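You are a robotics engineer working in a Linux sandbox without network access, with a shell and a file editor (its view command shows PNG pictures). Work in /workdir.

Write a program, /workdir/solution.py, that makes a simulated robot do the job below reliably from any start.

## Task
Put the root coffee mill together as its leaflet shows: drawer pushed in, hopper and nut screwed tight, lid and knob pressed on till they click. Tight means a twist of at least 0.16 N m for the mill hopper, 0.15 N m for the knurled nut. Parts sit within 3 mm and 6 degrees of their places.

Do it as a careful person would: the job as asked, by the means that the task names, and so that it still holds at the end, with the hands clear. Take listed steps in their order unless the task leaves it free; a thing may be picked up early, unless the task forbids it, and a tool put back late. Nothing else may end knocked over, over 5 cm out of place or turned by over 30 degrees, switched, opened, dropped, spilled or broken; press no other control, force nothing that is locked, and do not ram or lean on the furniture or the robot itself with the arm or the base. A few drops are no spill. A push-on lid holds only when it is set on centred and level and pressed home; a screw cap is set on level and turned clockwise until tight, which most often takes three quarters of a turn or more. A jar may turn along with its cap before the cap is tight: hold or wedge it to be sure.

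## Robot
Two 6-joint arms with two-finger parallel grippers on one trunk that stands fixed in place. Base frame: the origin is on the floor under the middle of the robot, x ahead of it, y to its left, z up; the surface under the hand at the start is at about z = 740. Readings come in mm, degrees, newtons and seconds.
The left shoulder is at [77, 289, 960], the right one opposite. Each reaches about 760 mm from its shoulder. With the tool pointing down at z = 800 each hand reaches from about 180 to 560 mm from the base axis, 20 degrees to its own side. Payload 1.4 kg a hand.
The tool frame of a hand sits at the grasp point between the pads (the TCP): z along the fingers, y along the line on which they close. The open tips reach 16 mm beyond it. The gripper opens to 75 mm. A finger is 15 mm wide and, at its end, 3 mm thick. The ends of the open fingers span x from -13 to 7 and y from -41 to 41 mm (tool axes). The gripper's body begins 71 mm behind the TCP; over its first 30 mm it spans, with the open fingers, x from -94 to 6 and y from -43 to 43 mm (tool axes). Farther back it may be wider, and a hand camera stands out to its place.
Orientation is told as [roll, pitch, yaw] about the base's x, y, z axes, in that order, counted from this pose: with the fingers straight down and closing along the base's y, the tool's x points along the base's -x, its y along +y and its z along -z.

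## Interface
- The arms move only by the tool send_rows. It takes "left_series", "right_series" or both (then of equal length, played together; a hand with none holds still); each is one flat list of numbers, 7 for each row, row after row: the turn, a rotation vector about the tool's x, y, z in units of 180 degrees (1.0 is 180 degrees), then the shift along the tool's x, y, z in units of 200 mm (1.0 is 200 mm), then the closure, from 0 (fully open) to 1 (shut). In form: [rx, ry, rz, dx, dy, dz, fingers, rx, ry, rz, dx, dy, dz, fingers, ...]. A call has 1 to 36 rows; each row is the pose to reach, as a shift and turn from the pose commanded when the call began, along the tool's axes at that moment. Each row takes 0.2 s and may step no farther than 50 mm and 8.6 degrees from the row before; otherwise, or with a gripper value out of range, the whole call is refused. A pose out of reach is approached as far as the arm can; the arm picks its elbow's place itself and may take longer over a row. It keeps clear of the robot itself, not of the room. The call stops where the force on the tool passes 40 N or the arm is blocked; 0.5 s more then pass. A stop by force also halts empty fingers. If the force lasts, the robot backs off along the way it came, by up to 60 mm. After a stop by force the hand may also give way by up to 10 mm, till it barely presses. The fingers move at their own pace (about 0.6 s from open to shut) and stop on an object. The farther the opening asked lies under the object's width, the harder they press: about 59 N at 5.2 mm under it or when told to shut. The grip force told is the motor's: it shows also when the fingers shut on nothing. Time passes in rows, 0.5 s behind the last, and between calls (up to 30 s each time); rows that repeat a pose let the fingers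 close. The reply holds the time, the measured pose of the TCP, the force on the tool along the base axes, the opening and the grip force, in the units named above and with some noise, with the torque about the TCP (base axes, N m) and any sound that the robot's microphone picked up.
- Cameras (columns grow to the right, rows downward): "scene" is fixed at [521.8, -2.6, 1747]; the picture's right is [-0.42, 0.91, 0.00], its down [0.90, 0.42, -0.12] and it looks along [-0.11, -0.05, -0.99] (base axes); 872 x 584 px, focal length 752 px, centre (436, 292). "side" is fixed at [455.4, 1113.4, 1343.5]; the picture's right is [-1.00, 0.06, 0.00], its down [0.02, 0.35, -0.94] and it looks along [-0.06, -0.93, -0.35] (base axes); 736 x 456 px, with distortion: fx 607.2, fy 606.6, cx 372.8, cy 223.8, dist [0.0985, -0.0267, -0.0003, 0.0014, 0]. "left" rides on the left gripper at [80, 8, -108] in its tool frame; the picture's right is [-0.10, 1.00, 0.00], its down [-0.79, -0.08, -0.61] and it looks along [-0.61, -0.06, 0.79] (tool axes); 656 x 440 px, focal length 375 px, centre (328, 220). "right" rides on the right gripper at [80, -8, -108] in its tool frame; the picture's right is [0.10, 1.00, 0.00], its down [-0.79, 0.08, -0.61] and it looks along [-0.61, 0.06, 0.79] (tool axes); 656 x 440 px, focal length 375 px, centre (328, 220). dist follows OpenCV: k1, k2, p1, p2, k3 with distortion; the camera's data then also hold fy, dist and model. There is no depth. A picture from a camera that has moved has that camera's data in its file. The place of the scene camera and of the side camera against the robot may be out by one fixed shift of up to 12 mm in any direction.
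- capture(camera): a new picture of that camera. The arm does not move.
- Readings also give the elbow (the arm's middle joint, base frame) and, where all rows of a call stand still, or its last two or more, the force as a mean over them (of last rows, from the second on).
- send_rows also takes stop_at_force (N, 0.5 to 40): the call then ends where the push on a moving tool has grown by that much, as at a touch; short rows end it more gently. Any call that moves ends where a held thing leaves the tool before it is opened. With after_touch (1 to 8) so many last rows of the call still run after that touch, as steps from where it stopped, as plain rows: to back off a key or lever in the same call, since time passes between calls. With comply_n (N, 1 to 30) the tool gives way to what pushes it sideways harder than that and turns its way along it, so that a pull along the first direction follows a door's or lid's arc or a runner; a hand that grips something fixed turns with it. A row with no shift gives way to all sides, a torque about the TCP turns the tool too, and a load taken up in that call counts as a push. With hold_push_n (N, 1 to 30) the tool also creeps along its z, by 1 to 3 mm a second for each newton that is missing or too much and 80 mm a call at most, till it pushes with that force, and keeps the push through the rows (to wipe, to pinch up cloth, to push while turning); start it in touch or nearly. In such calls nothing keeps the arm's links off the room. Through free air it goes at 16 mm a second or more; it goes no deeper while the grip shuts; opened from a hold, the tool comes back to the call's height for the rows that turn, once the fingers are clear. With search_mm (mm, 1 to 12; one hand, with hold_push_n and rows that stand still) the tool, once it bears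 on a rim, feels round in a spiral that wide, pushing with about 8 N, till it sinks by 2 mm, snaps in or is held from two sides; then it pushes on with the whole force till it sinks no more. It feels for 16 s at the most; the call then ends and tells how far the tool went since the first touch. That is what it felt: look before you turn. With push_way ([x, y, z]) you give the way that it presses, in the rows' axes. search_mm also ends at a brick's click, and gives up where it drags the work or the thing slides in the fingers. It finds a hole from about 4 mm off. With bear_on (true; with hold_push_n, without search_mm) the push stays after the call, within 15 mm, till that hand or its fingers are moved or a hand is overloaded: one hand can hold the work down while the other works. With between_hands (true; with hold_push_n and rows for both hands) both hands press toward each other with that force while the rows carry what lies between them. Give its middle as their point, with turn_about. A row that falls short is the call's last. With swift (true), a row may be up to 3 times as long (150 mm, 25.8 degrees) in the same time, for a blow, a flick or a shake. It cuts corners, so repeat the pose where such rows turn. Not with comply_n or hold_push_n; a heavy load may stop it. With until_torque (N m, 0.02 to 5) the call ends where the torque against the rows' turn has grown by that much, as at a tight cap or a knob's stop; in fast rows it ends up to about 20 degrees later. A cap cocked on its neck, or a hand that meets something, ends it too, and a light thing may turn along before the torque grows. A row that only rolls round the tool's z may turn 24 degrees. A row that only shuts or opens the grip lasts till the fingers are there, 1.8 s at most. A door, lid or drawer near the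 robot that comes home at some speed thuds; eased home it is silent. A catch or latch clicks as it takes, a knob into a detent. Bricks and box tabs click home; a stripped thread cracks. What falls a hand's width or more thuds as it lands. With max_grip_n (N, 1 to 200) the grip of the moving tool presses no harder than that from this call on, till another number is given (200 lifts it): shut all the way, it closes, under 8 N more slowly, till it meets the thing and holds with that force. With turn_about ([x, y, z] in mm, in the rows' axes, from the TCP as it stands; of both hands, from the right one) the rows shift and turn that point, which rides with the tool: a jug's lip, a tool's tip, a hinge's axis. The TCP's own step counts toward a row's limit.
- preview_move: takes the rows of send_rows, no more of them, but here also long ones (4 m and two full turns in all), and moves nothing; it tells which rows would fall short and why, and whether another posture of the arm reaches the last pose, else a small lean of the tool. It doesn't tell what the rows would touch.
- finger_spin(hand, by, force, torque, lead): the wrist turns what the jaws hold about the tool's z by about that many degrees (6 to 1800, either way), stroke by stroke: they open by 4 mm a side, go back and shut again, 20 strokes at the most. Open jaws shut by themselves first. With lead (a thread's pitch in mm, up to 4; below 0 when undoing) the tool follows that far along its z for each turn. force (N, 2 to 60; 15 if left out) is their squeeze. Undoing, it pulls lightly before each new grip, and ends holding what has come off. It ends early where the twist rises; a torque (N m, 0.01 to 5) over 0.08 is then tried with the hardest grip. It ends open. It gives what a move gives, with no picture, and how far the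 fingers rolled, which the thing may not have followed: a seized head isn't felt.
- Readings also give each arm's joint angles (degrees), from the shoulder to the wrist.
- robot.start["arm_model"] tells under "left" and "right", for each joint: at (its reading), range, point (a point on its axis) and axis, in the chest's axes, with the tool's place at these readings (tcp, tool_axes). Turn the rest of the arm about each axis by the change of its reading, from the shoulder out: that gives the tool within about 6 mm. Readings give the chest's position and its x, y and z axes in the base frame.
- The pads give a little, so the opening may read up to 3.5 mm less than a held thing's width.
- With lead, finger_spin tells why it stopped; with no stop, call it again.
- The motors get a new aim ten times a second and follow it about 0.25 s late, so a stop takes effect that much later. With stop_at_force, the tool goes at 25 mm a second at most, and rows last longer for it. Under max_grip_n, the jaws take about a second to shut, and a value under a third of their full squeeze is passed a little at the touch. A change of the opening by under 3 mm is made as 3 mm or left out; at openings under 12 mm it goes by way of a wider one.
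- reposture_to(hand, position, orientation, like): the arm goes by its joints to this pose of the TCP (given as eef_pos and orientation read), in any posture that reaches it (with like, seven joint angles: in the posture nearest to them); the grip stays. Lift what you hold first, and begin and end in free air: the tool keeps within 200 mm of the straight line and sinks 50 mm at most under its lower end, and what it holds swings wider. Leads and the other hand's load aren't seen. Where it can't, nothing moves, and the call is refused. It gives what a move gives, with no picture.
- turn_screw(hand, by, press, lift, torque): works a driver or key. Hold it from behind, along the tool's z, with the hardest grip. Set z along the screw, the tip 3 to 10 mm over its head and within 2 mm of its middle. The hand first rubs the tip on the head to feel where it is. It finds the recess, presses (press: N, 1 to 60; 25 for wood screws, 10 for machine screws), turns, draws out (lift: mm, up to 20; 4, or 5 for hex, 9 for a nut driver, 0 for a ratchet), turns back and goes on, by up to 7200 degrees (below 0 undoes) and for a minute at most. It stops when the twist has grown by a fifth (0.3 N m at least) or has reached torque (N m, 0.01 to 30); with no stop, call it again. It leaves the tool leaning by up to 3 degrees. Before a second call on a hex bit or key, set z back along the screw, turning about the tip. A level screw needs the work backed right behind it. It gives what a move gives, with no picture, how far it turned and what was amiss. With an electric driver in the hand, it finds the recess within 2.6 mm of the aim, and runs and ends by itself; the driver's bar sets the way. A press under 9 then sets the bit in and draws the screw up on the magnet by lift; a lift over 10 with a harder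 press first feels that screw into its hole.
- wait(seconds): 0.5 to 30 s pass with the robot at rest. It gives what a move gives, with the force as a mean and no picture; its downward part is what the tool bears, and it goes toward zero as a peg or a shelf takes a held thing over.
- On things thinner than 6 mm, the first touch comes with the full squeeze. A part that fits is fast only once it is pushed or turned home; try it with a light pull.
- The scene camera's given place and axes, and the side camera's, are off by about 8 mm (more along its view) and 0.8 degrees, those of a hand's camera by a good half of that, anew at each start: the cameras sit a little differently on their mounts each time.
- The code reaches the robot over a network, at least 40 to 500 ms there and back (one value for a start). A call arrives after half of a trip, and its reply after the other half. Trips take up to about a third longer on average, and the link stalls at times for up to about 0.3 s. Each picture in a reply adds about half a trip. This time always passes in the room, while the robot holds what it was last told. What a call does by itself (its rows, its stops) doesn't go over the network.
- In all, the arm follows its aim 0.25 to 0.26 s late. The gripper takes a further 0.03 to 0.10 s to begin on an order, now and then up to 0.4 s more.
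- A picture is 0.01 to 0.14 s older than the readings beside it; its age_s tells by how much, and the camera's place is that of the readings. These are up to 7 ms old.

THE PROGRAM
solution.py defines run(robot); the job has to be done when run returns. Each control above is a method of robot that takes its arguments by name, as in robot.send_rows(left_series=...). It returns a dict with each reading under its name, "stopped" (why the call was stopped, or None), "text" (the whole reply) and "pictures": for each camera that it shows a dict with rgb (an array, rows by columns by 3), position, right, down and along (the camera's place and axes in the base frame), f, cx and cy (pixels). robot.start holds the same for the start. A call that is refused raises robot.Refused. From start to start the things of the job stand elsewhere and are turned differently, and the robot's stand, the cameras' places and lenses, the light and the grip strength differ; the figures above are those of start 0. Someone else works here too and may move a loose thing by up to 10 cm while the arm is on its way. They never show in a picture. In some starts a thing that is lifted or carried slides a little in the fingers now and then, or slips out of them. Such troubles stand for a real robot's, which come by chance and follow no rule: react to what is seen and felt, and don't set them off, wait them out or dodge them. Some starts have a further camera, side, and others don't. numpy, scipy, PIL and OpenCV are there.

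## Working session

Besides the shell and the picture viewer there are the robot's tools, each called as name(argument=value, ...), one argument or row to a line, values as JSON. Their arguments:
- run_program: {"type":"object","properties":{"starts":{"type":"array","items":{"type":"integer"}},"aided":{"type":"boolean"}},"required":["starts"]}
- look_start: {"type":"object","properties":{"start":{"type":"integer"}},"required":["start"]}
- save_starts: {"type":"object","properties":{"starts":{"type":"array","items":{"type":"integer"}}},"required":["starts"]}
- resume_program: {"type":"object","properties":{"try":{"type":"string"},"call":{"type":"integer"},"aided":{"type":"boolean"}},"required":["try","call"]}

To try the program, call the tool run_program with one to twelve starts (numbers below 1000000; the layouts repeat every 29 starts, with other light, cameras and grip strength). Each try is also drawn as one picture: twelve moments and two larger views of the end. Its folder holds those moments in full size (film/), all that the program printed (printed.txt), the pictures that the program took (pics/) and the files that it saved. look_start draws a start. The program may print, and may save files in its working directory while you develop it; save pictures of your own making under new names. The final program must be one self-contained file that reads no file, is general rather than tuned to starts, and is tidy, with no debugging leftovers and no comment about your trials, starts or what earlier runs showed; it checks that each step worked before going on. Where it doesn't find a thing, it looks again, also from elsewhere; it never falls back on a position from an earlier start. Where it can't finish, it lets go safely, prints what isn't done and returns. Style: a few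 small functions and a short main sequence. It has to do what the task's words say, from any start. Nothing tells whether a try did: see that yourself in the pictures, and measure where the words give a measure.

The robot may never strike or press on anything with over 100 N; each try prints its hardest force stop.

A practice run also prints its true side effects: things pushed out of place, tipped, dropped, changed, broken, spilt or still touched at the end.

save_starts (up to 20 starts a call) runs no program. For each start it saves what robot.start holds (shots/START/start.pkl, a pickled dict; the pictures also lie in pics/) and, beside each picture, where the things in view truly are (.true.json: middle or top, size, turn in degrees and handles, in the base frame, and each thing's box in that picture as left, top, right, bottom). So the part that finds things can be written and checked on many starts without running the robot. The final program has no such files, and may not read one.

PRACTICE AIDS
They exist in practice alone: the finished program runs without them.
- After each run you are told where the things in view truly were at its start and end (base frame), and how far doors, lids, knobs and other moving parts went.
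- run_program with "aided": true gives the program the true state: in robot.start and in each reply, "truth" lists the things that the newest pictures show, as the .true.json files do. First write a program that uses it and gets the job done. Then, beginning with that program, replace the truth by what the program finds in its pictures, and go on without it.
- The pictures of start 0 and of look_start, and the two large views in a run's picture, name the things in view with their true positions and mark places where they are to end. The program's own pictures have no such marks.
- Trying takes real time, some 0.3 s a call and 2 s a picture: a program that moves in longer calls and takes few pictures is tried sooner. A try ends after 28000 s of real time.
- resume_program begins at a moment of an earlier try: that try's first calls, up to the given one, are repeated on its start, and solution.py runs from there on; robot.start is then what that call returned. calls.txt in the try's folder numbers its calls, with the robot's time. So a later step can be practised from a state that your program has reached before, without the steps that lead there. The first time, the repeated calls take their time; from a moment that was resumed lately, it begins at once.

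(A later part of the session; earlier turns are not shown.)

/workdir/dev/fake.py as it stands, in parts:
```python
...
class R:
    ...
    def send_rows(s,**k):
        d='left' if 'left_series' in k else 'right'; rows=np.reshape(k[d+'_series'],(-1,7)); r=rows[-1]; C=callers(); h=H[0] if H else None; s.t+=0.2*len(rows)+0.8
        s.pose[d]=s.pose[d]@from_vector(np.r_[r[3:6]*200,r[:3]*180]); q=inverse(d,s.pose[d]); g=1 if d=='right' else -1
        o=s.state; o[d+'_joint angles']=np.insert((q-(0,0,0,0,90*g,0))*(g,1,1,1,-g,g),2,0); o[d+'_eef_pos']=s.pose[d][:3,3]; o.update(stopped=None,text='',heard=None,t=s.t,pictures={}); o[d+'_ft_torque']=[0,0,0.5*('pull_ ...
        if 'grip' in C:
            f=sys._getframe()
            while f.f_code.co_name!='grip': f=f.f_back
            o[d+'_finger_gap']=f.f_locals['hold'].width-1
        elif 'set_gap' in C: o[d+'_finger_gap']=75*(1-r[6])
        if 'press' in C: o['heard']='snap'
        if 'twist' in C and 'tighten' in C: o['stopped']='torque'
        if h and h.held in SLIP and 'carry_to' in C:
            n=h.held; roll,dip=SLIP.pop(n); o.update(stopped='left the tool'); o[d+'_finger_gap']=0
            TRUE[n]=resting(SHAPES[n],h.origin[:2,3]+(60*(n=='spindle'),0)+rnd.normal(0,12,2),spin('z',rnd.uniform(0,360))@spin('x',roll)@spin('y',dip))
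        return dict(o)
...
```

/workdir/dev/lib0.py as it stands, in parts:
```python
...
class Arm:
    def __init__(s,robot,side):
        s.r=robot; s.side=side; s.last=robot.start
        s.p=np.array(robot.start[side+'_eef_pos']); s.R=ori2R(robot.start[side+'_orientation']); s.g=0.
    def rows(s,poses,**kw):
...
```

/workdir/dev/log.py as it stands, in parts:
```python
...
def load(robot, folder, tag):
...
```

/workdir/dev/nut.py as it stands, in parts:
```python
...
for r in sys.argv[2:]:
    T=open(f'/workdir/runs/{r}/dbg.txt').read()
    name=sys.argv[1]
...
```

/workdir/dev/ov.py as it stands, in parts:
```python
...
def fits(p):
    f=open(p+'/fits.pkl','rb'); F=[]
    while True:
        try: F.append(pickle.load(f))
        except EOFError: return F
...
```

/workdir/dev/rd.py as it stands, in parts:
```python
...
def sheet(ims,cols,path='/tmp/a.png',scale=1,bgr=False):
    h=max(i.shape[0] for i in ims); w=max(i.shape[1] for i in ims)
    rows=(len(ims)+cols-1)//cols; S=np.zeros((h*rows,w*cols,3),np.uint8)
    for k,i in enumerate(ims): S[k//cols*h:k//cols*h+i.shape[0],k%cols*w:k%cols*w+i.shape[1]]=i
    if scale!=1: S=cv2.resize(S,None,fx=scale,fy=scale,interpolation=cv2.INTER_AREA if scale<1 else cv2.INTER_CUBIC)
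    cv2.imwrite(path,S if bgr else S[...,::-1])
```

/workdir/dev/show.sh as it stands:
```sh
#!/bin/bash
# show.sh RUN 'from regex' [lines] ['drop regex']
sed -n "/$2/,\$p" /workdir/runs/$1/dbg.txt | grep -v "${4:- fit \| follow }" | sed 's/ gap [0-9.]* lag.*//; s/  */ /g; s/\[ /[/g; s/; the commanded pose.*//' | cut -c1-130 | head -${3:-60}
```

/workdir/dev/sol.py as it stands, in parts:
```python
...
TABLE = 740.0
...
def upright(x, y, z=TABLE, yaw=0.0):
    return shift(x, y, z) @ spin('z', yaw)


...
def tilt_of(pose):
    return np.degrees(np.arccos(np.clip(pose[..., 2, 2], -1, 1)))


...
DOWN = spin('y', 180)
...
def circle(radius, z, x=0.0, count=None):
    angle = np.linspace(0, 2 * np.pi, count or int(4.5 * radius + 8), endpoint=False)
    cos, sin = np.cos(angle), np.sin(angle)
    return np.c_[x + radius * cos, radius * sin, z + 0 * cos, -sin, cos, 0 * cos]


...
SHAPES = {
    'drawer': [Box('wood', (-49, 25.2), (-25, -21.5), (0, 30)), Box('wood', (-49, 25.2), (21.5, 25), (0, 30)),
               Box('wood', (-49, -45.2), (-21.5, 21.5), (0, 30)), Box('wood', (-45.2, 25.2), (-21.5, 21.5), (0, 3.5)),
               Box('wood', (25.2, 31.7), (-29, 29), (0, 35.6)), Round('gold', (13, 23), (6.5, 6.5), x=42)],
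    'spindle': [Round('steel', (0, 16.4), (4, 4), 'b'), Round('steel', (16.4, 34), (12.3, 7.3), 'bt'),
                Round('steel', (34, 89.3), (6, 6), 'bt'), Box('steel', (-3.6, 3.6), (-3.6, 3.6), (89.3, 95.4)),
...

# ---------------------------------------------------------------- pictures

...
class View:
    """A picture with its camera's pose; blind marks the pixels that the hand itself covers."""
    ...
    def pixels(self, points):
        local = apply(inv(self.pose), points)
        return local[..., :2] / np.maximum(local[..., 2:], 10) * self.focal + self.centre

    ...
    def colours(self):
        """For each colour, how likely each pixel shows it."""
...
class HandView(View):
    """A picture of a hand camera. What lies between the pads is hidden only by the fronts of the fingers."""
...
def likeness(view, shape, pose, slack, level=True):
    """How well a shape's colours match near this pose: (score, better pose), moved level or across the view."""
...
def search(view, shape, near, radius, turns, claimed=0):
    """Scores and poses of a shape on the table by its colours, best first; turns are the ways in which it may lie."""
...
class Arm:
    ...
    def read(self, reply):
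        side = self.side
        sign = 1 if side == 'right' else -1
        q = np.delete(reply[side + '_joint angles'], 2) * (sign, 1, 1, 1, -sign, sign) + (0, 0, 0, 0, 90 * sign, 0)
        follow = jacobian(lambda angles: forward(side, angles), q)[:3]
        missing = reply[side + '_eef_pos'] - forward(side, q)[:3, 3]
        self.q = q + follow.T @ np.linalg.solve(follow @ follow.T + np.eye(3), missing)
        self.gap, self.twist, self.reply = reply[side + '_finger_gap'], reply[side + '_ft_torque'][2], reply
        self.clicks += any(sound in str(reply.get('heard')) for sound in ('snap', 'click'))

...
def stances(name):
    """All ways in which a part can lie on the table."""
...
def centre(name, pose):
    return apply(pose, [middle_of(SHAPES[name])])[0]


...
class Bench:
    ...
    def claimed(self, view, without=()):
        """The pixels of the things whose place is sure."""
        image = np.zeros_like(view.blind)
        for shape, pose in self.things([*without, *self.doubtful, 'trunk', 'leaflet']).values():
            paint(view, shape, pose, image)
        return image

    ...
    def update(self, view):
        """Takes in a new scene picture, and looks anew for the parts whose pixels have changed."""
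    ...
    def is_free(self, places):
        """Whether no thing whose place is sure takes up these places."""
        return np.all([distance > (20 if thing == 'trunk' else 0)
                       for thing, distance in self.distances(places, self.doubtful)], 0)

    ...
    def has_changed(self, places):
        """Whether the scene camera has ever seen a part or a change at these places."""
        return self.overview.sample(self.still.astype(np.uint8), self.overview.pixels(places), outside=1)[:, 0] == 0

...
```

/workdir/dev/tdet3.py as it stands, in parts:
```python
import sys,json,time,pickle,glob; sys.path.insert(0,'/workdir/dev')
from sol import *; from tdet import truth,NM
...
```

```bash
cd /workdir; cat > dev/drops.py <<'E'
"""drops.py RUN.. : where held things left the hand, drawn on the first and the next scene picture"""
import sys,glob; sys.path.insert(0,'/workdir/dev'); import rd,cv2,numpy as np
from sol import *
ims=[]
for r in sys.argv[1:]:
  for p in sorted(glob.glob(f'/workdir/runs/{r}')):
    L=rd.load(p,False)
    for n,(name,kw,o) in enumerate(L):
        if o.get('stopped') and 'left the tool' in o['stopped']:
            side='left' if 'left_series' in kw else 'right'
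            nx=next((l for l in L[n:] if 'scene' in l[2]['pictures']),None)
            if nx is None: continue
            pc=dict(nx[2]['pictures']['scene']); im=cv2.imdecode(np.frombuffer(pc['rgb'],np.uint8),1); pc['rgb']=im; v=View(pc)
            P0=np.array(L[n-1][2][side+'_eef_pos']); o0=L[n-1][2][side+'_orientation']; R=Rotation.from_euler('xyz',o0,degrees=True).as_matrix()@DOWN[:3,:3]
            rows=np.reshape(kw[side+'_series'],(-1,7)); path=P0+200*rows[:,3:6]@R.T; at=np.array(o[side+'_eef_pos'])
            flat=lambda q:v.pixels(np.atleast_2d(q)*(1,1,0)+(0,0,TABLE)).astype(np.int32)
            cv2.polylines(im,[flat(np.vstack([P0,path]))],False,(0,255,255),1); cv2.circle(im,tuple(map(int,flat(at)[0])),4,(255,0,255),-1)
            cv2.putText(im,f'{p[14:]} {n} h{at[2]-740:.0f}',(200,120),0,0.6,(0,255,255),2); ims.append(im[90:500,180:720])
            print(p[14:],n,at.round(),o.get('heard'))
rd.sheet(ims,3,bgr=True)
E
python3 dev/drops.py '041_*'
```

```text
Traceback (most recent call last):
  File "/workdir/dev/drops.py", line 14, in <module>
    P0=np.array(L[n-1][2][side+'_eef_pos']); o0=L[n-1][2][side+'_orientation']; R=Rotation.from_euler('xyz',o0,degrees=True).as_matrix()@DOWN[:3,:3]
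                ~~~~~~~~~^^^^^^^^^^^^^^^^^
KeyError: 'right_eef_pos'
```

View /tmp/a.png

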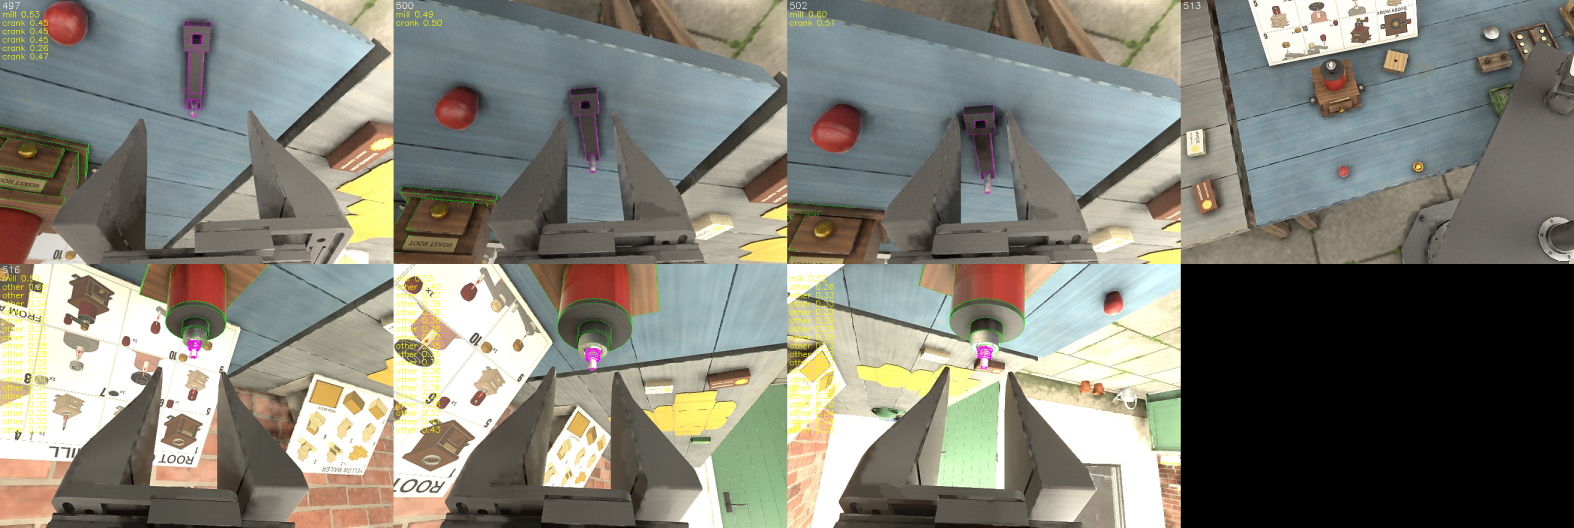

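```bash
cd /workdir; python3 - <<'E'
import re
s=open('dev/drops.py').read()
s=s.replace("P0=np.array(L[n-1][2][side+'_eef_pos']); o0=L[n-1][2][side+'_orientation']","pr=next(l[2] for l in L[n-1::-1] if side+'_eef_pos' in l[2]); P0=np.array(pr[side+'_eef_pos']); o0=pr[side+'_orientation']")
open('dev/drops.py','w').write(s)
E
python3 dev/drops.py '041_*'
```

```text
041_start28 164 [ 696. -123.  848.] None
041_start28 306 [ 320. -453.  923.] None
041_start44 32 [402. 148. 849.] None
041_start56 279 [ 507. -261.  793.] None
041_start56 302 [ 506. -261.  794.] None
041_start60 228 [379. 154. 945.] thud
041_start60 441 [ 480. -178.  982.] thud
041_start62 153 [586. 216. 971.] None
041_start7 507 [352.  -0. 802.] thud, thud
```

View /tmp/a.png

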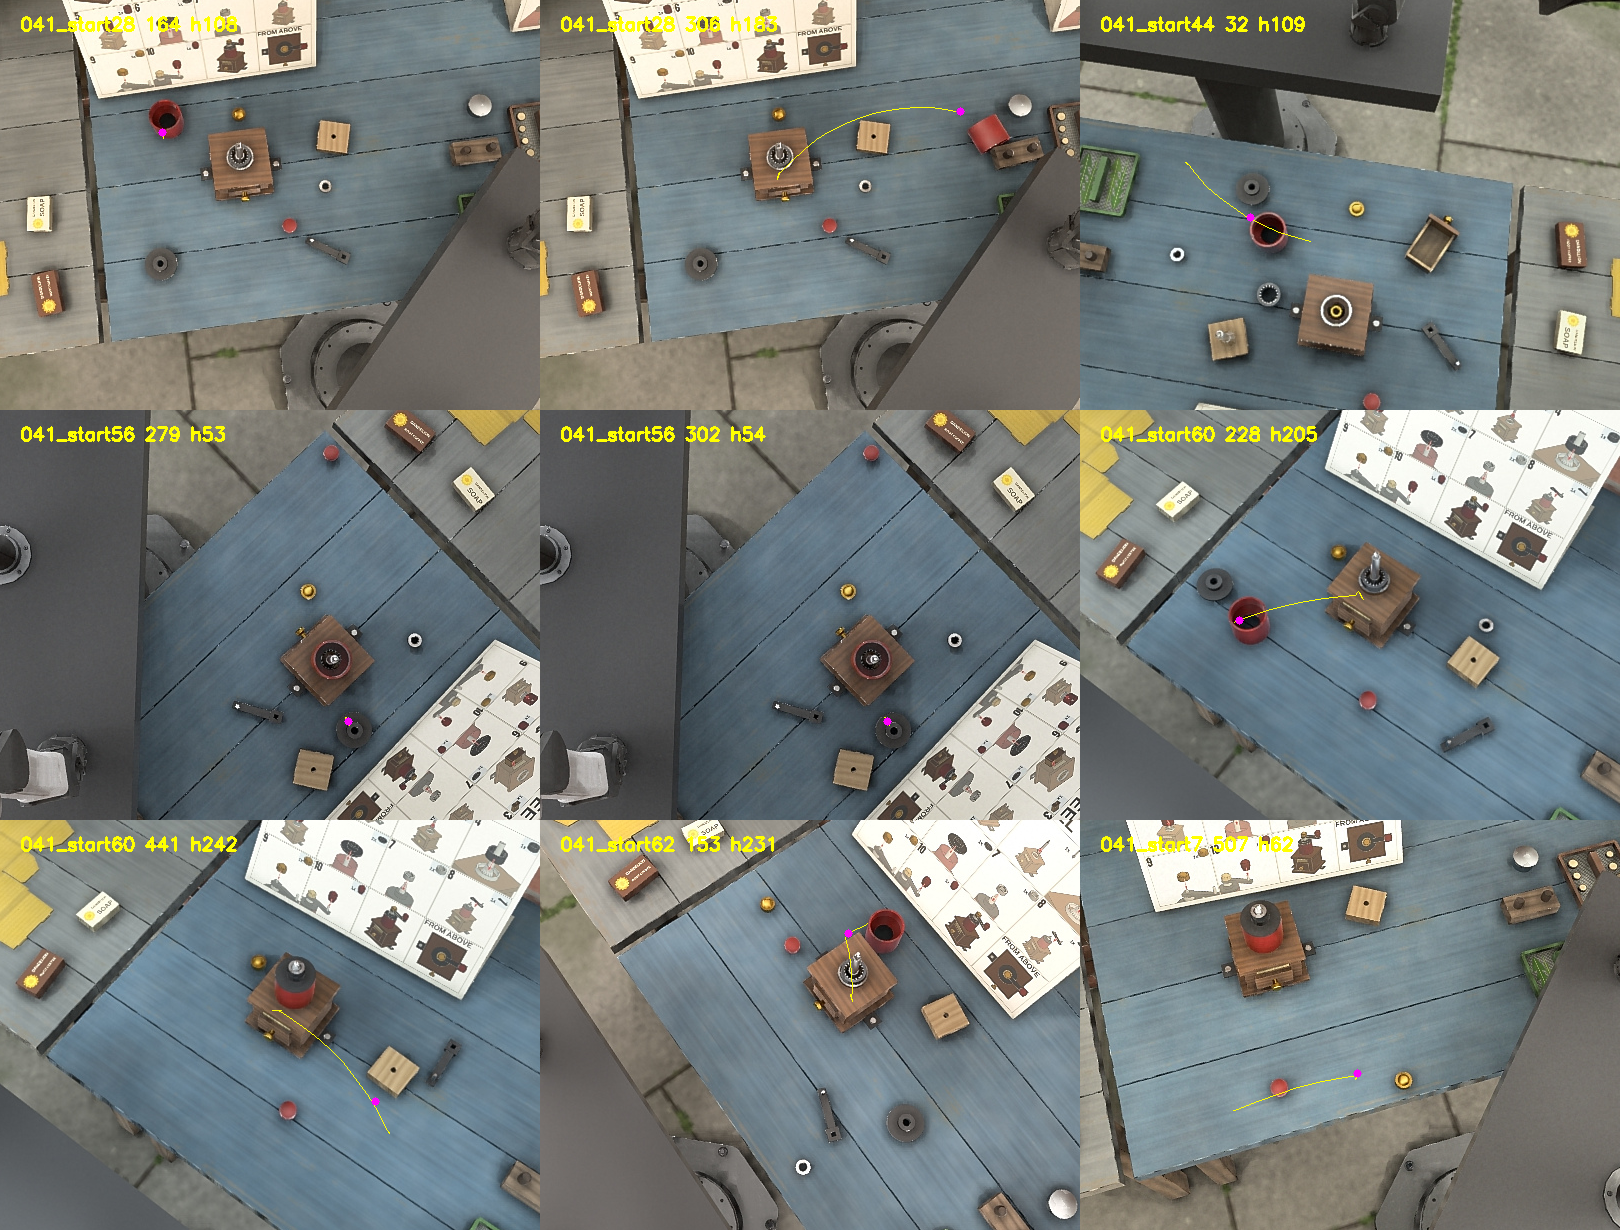

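```bash
cd /workdir; grep "STEP\|CARRY\|TROUBLE\|EXAM\|INSPECT\|EVENT" runs/041_start28/dbg.txt | sed -n '/STEP screw_hopper/,/STEP press_on/p' | sed 's/  */ /g' | cut -c1-170 | head -40; echo; dev/show.sh 041_start56 'STEP set_on burr' 40 'XXX'
```

```text
[147] t=488 STEP screw_hopper hopper
[147] CARRY hopper right pitch 45 45 cost 7.5 tip 22 SEAT
[164] EVENT {'stopped': 'stopped in row 9 (right hand): the held thing left the tool; the commanded pose is now the measured one'}
[164] TROUBLE the right arm did not arrive: stopped in row 9 (right hand): the held thing left the tool; the commanded pose is now the measured one
[177] EXAM hopper True [ 697.6 -143.7 765. ] -> [ 695. -143.7 765. ] tilt 0
[177] CARRY hopper right pitch 45 45 cost 5.3 tip 22 SEAT
[183] CARRY hopper right pitch 45 45 cost 5.3 tip 22 SEAT
[185] INSPECT hopper False
[192] EXAM hopper False [779.7 -90.2 765. ] -> [779.7 -90.2 765. ] tilt 0
[197] EXAM hopper False [761.3 -96. 769. ] -> [761.3 -96. 769. ] tilt 90
[224] EXAM hopper False [765.1 -76. 769. ] -> [765.1 -76. 769. ] tilt 90
[226] TROUBLE the hopper was not found
[236] EXAM hopper False [778.9 -90.4 765. ] -> [778.9 -90.4 765. ] tilt 180
[245] EXAM hopper True [ 756.6 -102.7 769. ] -> [776.7 -90.2 765. ] tilt 0
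[245] CARRY hopper right pitch 60 60 cost 21.8 tip 42 ('aside', array([ 730.5, -109.4]), 0)
[255] EVENT {'stopped': 'stopped in row 19 (right hand): the force on the tool passed its limit at 40 N (the readings are from after th'}
[268] EXAM hopper True [ 723.4 -107.5 769. ] -> [ 720. -107.1 769.1] tilt 90
[268] CARRY hopper right pitch 60 -30 cost 18.8 tip 33 ('aside', array([ 322. , -456.3]), 7)
[294] EXAM hopper True [ 318.3 -464. 765. ] -> [ 321.6 -460.7 765. ] tilt 0
[294] CARRY hopper right pitch 23 23 cost 1.0 tip 22 SEAT
[306] EVENT {'stopped': 'stopped in row 5 (right hand): the held thing left the tool; the commanded pose is now the measured one'}
[306] TROUBLE the right arm did not arrive: stopped in row 5 (right hand): the held thing left the tool; the commanded pose is now the measured one
[317] EXAM hopper True [ 255.5 -434.4 769. ] -> [ 254.8 -432.6 769. ] tilt 90
[317] CARRY hopper right pitch -7 -57 cost 18.1 tip 33 ('aside', array([ 258.8, -257.1]), 40)
[339] EXAM hopper True [ 266.2 -264.8 765. ] -> [ 272.4 -260.8 765. ] tilt 0
[339] CARRY hopper right pitch 23 23 cost 1.7 tip 22 SEAT
[408] EVENT {'stopped': 'stopped in row 23 (right hand): the torque grew by the amount asked; the commanded pose is now the measured on'}
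[418] t=1482 STEP press_on lid

[94] t=267 STEP set_on burr
[94] CARRY burr right pitch -35 -35 cost 9.3 tip 7 ('aside', array([355.8, -342.7]), 0)
[95] follow r 51 miss [0.8 -0.3 1.2] 
[96] fit mill s=0.00 n=0 d=[0. 0. 0. 0. 0. 0.]
[96] fit burr s=0.52 n=270 d=[2.1 -2.5 0.2 -0. 0. -0. ]
[96] fit burr s=0.51 n=270 d=[-0.3 -0.1 0.2 -0. 0. -0. ]
[96] fit burr s=0.62 n=270 d=[-0.2 -0.1 1.5 -0.1 0.1 -0. ]
[96] t=278 descend
[98] follow r 26 miss [-1.6 -0.2 2. ] 
[99] fit mill s=0.00 n=0 d=[0. 0. 0. 0. 0. 0.]
[99] fit burr s=0.60 n=243 d=[0.6 -0. 0.8 -0.1 -0.1 -0. ]
[100] EVENT {'the right forearm leant on something, up to 8 N': ''}
[100] follow r 4 miss [7. -0.6 3.3] 
[101] fit mill s=0.00 n=0 d=[0. 0. 0. 0. 0. 0.]
[101] fit burr s=0.54 n=243 d=[-0.3 0.3 -0.1 0.1 0.1 0. ]
[102] EVENT {'stopped': 'stopped in row 5 (right hand): the arm was blocked (forearm on something outside)
[102] TROUBLE the right arm did not arrive: stopped in row 5 (right hand): the arm was blocked (forearm on something outside)
[102] t=290 recover
[104] EVENT {'the right forearm leant on something, up to 4 N': ''}
[105] follow r 7 miss [-2.6 -0.8 -1.7] 
[105] t=298 survey
[107] follow r 101 miss [0.9 -0.7 -3.6] 
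[108] DOUBTFUL set()
[108] CARRY burr right pitch -30 -30 cost 8.9 tip 7 SEAT
[109] follow r 95 miss [1. 0.2 0.9] 
[110] fit mill s=0.00 n=0 d=[0. 0. 0. 0. 0. 0.]
[110] fit burr s=0.59 n=271 d=[0.1 -0.5 -0. 0. 0. 0. ]
[110] fit burr s=0.59 n=271 d=[0.2 0.2 -0. 0. 0. 0. ]
[110] fit burr s=0.59 n=271 d=[-0. 0. -0. 0. 0.1 -0. ]
[110] t=321 descend
[112] follow r 22 miss [-0.3 0.1 1.6] 
[113] fit mill s=0.00 n=0 d=[0. 0. 0. 0. 0. 0.]
[113] fit burr s=0.58 n=235 d=[0.3 0.2 0.3 -0.1 0. 0. ]
[114] follow r 4 miss [-2.4 0. -0.3] 
[115] fit mill s=0.00 n=0 d=[0. 0. 0. 0. 0. 0.]
[115] fit burr s=0.60 n=241 d=[-0.3 0.3 -0.2 -0.6 0.3 0.1]
[116] follow r 0 miss [0.7 -0.2 1.6] 
[117] follow r 0 miss [-0.7 -0.6 1.1] 
[117] t=340 take
[119] follow r 6 miss [0.1 0.3 -2.4] 
```

```bash
cd /workdir; dev/show.sh 041_start53 'STEP slide_in' 40; echo; dev/show.sh 041_start60 'STEP slide_in' 40; echo;  dev/show.sh 041_start20 'STEP screw_nut' 14
```

```text
[17] t=72 STEP slide_in drawer
[17] CARRY drawer right pitch 8 8 cost 1.5 tip 26 SEAT
[19] t=80 descend
[25] t=100 take
[30] AT [107.2 1.3 13.3] [-0.2 -0.4] yaw 0.1
[32] AT [103.1 -0.4 13.7] [-0. -0.2] yaw 0.3
[34] AT [100.3 -0.9 12.9] [-0.1 0. ] yaw 0.2
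[36] AT [85.1 0.4 12.4] [0.1 -0.2] yaw 0.2
[38] AT [49.2 -0.5 13.9] [-0.1 0. ] yaw 0.1
[38] t=135 leave drawer
[49] t=169 check drawer
[50] SEEN drawer [31.2 0.1 11.2] [-0. -0.] yaw 0.9
[52] SEEN drawer [31.2 0.1 11.3] [-0. -0.] yaw 1.3
[54] SEEN drawer [31.1 0.1 11.3] [-0. -0.] yaw 1.1
[54] TROUBLE the drawer is not home
[54] t=180 recover
[56] t=187 survey
[59] DOUBTFUL set()
[68] t=229 check drawer
[69] SEEN drawer [18.3 0.1 11.2] [-0. -0.] yaw 0.3
[69] t=229 STEP set_on spindle
[69] CARRY spindle right pitch 15 15 cost 0.4 tip 55 SEAT
[71] t=236 descend
[77] t=256 take
[80] SLID 0.16 0.51 [-2.2 -0.3 -23.1 0.2 0.3 -0. ]
[83] t=276 lower spindle
[84] AT [0. 5.7 94.4] [-0.1 1.4] yaw -105.2
[85] AT [-0. 5.7 94.4] [-0.2 1.4] yaw -105.1
[87] AT [-0.5 0.5 91.2] [-0.1 0.1] yaw -105.2
[88] AT [-0.4 0.6 91.1] [-0.1 0.1] yaw -105.2
[90] AT [-0.4 -0.3 86.2] [-0.1 -0.1] yaw -105.1
[92] AT [-0.2 0.2 74.9] [-0.2 -0.4] yaw -105.1
[94] AT [-0.3 -0.4 64.4] [-0.1 -0.2] yaw -104.9
[94] t=300 leave spindle
[97] t=309 check spindle
[98] SEEN spindle [-0. -0.1 64.8] [0. -0.3] yaw -105.4
[98] t=309 STEP set_on burr
[98] CARRY burr right pitch 15 15 cost 1.4 tip 7 SEAT
[100] t=317 descend
[104] CARRY burr right pitch 15 15 cost 1.4 tip 7 SEAT

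[17] t=67 STEP slide_in drawer
[17] CARRY drawer left pitch 20 20 cost 5.9 tip 16 ('aside', array([315.2, -132.2]), 0)
[22] t=92 descend
[28] t=109 take
[30] t=115 put_down
[36] CARRY lid left pitch 3 3 cost 4.9 tip 10 ('aside', array([411.3, 228.1]), 0)
[38] t=145 descend
[44] t=161 take
[46] t=166 put_down
[51] CARRY drawer right pitch 30 30 cost 2.1 tip 10 SEAT
[56] t=202 descend
[62] t=220 take
[67] AT [111.5 -3.4 13.2] [-0.1 -3.7] yaw 0.9
[69] AT [98.4 -3.4 14. ] [-0.6 -0.1] yaw -0.0
[71] AT [101.9 1.4 10.6] [0.1 -0.4] yaw 0.2
[73] AT [101.7 2.6 11.2] [0.4 -0.2] yaw -0.1
[75] AT [101.9 2.1 10.6] [0.2 -0.2] yaw 0.1
[77] AT [99.7 -0.6 13.8] [-0.1 0.1] yaw -0.2
[79] AT [92.7 -4. 13.1] [0.2 -0.8] yaw 1.4
[80] AT [93. -4.1 13.1] [0.2 -0.8] yaw 1.3
[82] AT [98.3 3.8 11.4] [0.4 0.3] yaw -0.2
[84] AT [100.2 2.6 11.9] [0.2 -0.1] yaw 0.1
[86] AT [100.5 1.6 12.6] [-0.1 -0. ] yaw -0.2
[88] AT [92.5 -5.7 12.7] [-0.1 -0.4] yaw 1.5
[89] AT [92.6 -5.7 12.7] [-0.1 -0.4] yaw 1.5
[91] AT [100.9 5.5 11.7] [0.5 -0.2] yaw -0.3
[93] AT [99.7 3.5 12.5] [-0.1 -0. ] yaw 0.0
[95] AT [92.3 -4.3 12.5] [-0.1 -0.1] yaw 1.2
[96] AT [92.4 -4.5 12.4] [-0.1 -0.1] yaw 1.3
[98] AT [98.5 5.6 13.2] [0.1 0.2] yaw -0.3
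[100] AT [100. 5.3 13.5] [0.1 0.1] yaw -0.2
[102] AT [99.2 3.8 12.9] [0.2 0.1] yaw -0.0
[104] AT [85.3 1.1 12.6] [-0.3 0.8] yaw 0.2
[106] AT [49.4 0.5 13.1] [0.2 -0.8] yaw 0.1
[106] t=326 leave drawer
[120] t=378 check drawer
[121] SEEN drawer [24.5 -0.2 11.3] [-0. 0.] yaw -0.7
[123] SEEN drawer [24.8 -0.2 11.4] [-0. -0.] yaw -1.1
[125] SEEN drawer [24.9 -0.3 11.6] [-0. -0.] yaw -1.3
[125] TROUBLE the drawer is not home

[424] t=1283 STEP screw_nut nut
[424] CARRY nut right pitch 48 48 cost 10.5 tip 4 ('aside', array([335.1, 42.7]), 0)
[426] t=1291 descend
[431] TROUBLE a pose is out of reach of the right arm
[431] t=1303 recover
[433] t=1311 survey
[436] DOUBTFUL set()
[436] CARRY nut right pitch 48 48 cost 13.1 tip 4 ('aside', array([503.1, -245.3]), 0)
[439] t=1334 descend
[447] t=1359 take
[450] t=1370 put_down
[455] CARRY nut right pitch 23 23 cost 0.9 tip 4 SEAT
[457] t=1394 descend
[463] t=1409 take
```

```bash
cd /workdir; python3 dev/ov.py 041_start28 185 187 190 192 195 197 234 236 243 245 -k4 -s0.6 -n; sed -n '/^\[185\]/,/^\[197\] *EXAM/p' runs/041_start28/dbg.txt | grep -v " fit hopper" | cut -c1-150 | head -30; for n in 190 192 234 236; do grep "^\[$n\] *fit hopper" runs/041_start28/dbg.txt | awk '{print $4}' | sort -r | head -3 | tr '\n' ' '; echo; done
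```

```text
[185]   fit mill s=0.47 n=235 d=[-0.1  1.1 -0.7  0.   0.1  0.1]
[185]    INSPECT hopper False
[185] t=618 survey
[187]   follow r 88 miss [-0.8 -0.8  2. ] 
[188]    DOUBTFUL {'hopper'}
[191]   follow r 104 miss [3.1 0.3 7.4] 
[192]   fit mill s=0.69 n=92 d=[-0.4 -2.1 -0.3 -0.2  0.1 -0.1]
[192]    EXAM hopper False [779.7 -90.2 765. ] -> [779.7 -90.2 765. ] tilt 0
[193]   follow r 34 miss [ 0.5  0.9 -1.7] 
[194]   fit mill s=0.42 n=132 d=[-0.7 -0.9 -0.1 -0.2  0.1  0.1]
[196]   follow r 34 miss [ 0.2  0.2 -1. ] 
[197]   fit mill s=0.71 n=94 d=[ 0.2 -0.7  0.2  0.1 -0.1 -0.2]
[197]    EXAM hopper False [761.3 -96.  769. ] -> [761.3 -96.  769. ] tilt 90



Traceback (most recent call last):
  File "/workdir/dev/ov.py", line 18, in <module>
    im=cv2.imdecode(np.frombuffer(list(L[n][2]['pictures'].values())[0]['rgb'],np.uint8),1); h,w=im.shape[:2]
                                  ~~~~~~~~~~~~~~~~~~~~~~~~~~~~~~~~~~^^^
IndexError: list index out of range
```

View /tmp/a.png

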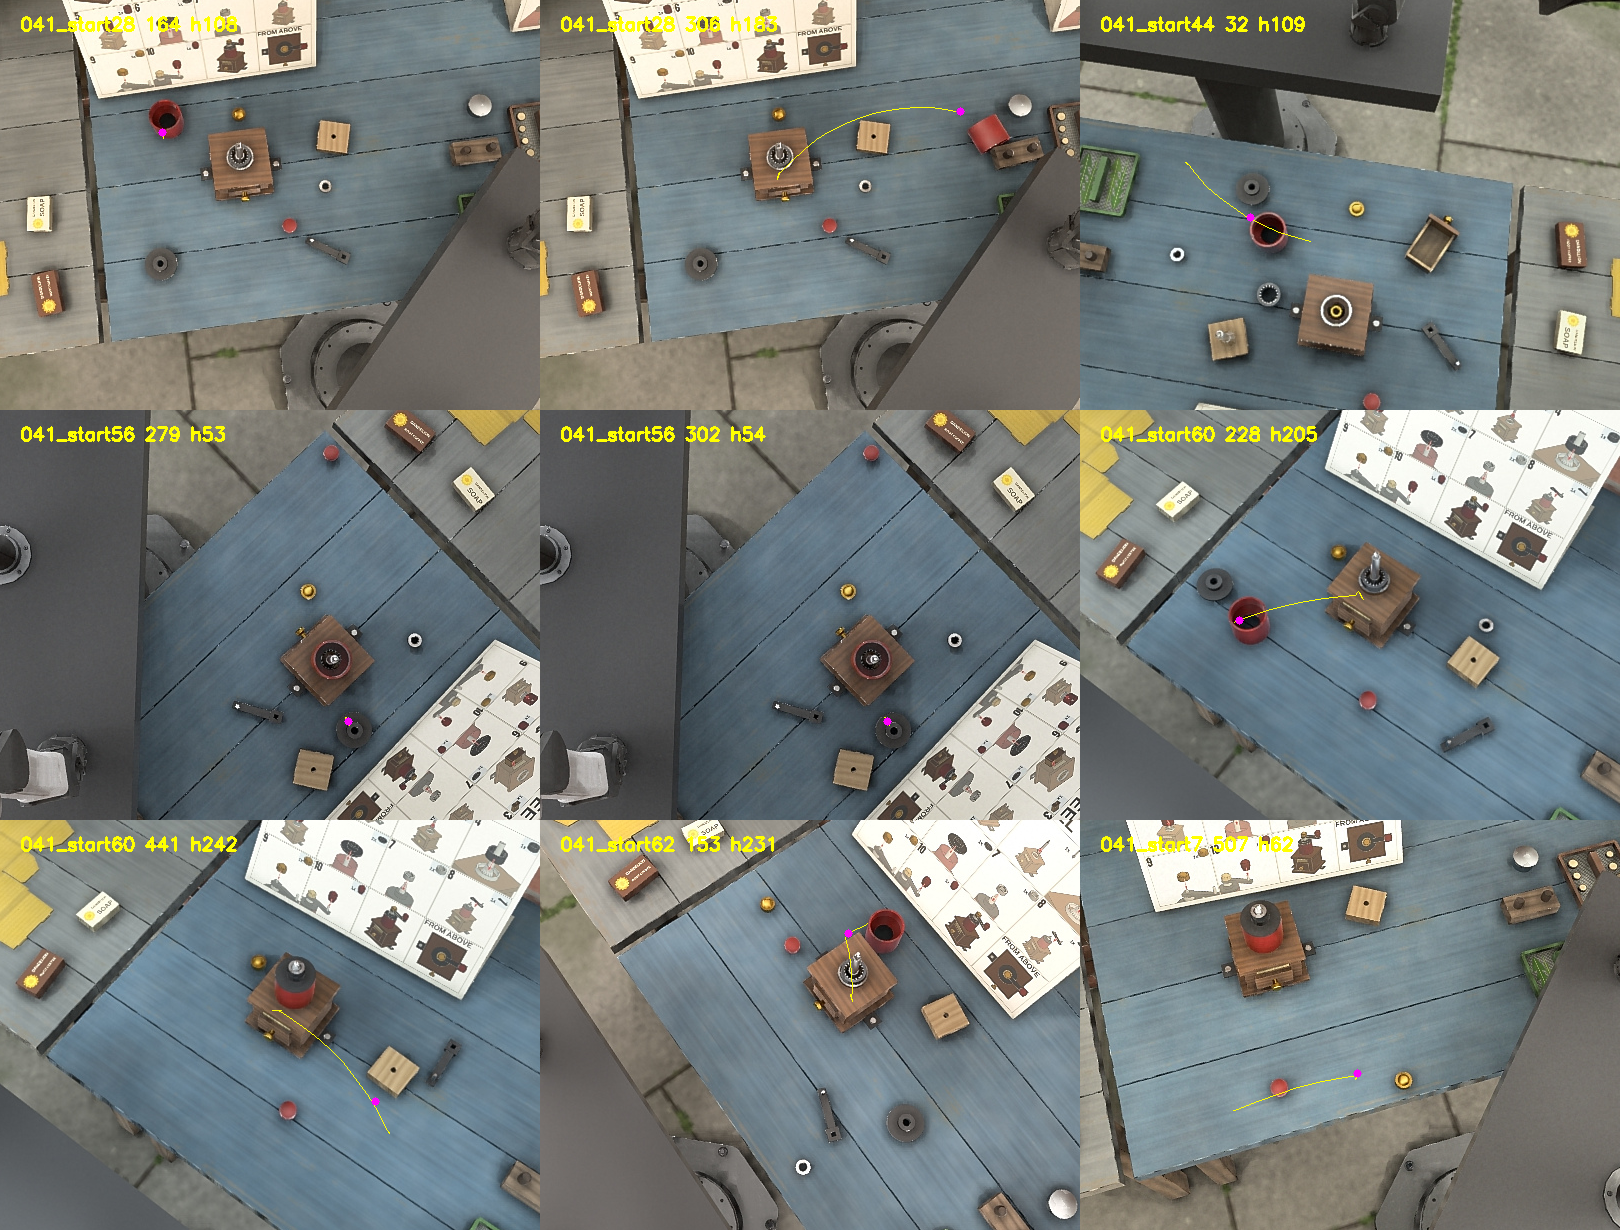

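```bash
cd /workdir; rm /tmp/a.png; python3 dev/ov.py 041_start28 180:197 232:246 -k4 -s0.6 -n
```

```text
(no output)
```

View /tmp/a.png

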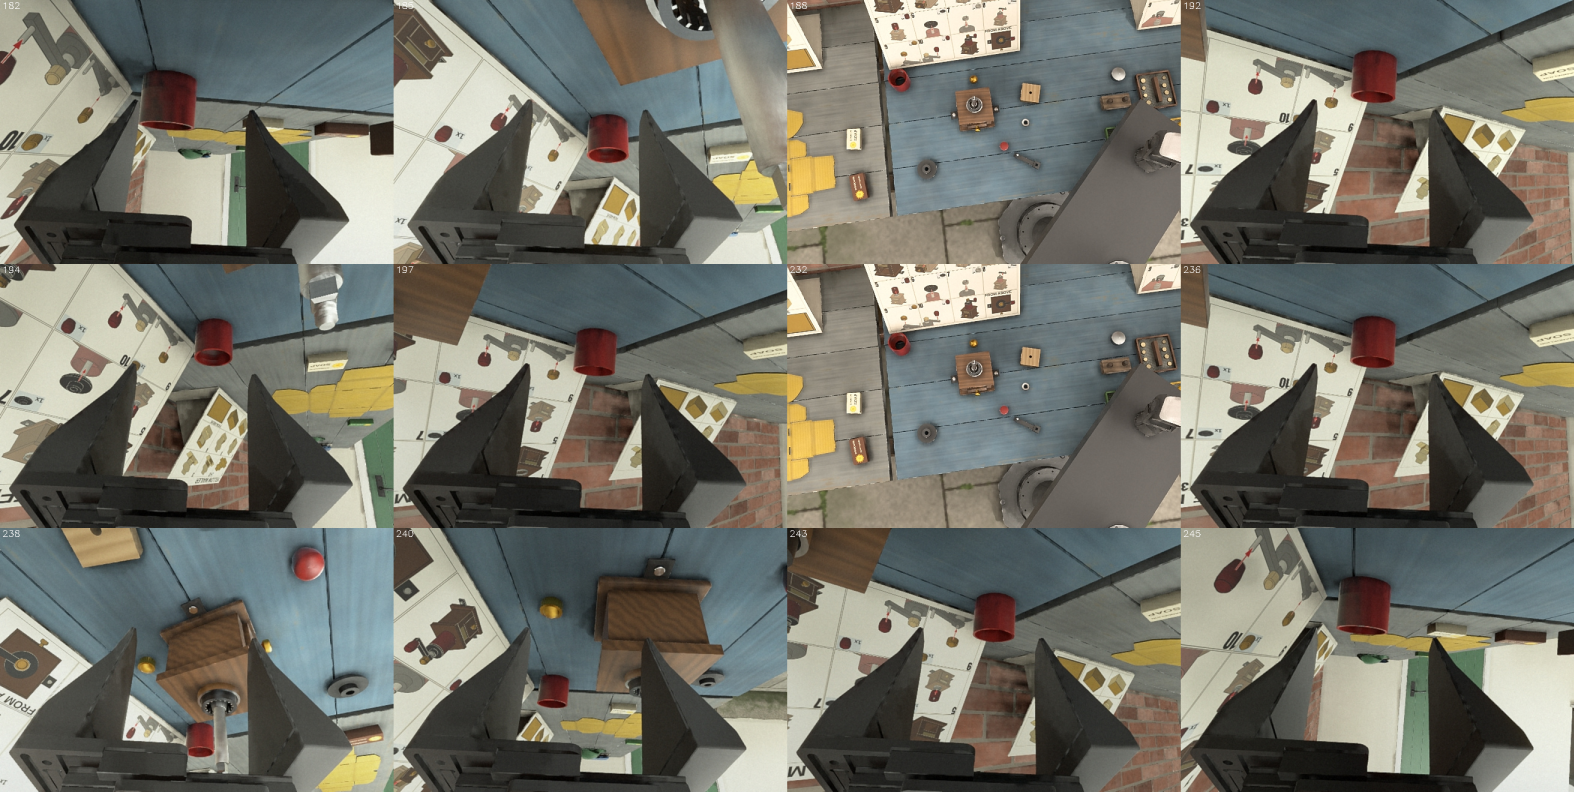

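```bash
cd /workdir; cat > /tmp/t.py <<'E'
import sys; sys.path.insert(0,'/workdir/dev'); import ck,rd,ov,cv2,numpy as np
np.set_printoptions(precision=2,suppress=True,linewidth=170)
G,h=ck.get('041_start28','3'); globals().update(G); b=h.bench
sh=SHAPES['hopper']; b.doubtful.add('hopper'); b.touched.add('hopper'); b.loose['hopper']=upright(779,-90)
L=rd.load('/workdir/runs/041_start28',False); V={f['n']:f['view'] for f in ov.fits('/workdir/runs/041_start28')}
def pic(n):
    pc=dict(list(L[n][2]['pictures'].values())[0]); pc['rgb']=cv2.imdecode(np.frombuffer(pc['rgb'],np.uint8),1)[...,::-1]; return pc
b.update(View(pic(188))); ims=[]
for n in (185,192,194,197,236,243):
    w=HandView(pic(n),h.arms[1].mount,75); w.pose=V[n]
    sc,p=likeness(w,sh,upright(779,-90),25); print(n,round(sc,2),p[:3,3],[(round(s,2),centre('hopper',q).round(),round(tilt_of(q)),b.is_free(centre('hopper',q)[None])[0],b.has_changed(centre('hopper',q)[None])[0]) for s,q in search(w,sh,(779,-90),40,stances('hopper'),b.claimed(w))])
    c=w.colours(); ims+=[w.rgb.astype(np.uint8),(np.dstack([c['red'],c['wood'],c['table']])*255).astype(np.uint8)]
rd.sheet(ims,4,scale=0.55)
E
OMP_NUM_THREADS=1 python3 /tmp/t.py
```

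```text
185 0.53 [773.19 -91.5  740.  ] []
192 0.58 [772.35 -90.42 740.  ] []
194 0.56 [775.29 -90.58 740.  ] [(0.56, array([775., -91., 765.]), 0, np.True_, np.True_)]
197 0.56 [779.03 -90.87 740.  ] []
236 0.56 [778.95 -92.46 740.  ] [(0.55, array([761., -89., 769.]), 90, np.True_, np.True_)]
243 0.56 [772.55 -89.23 740.  ] []
```

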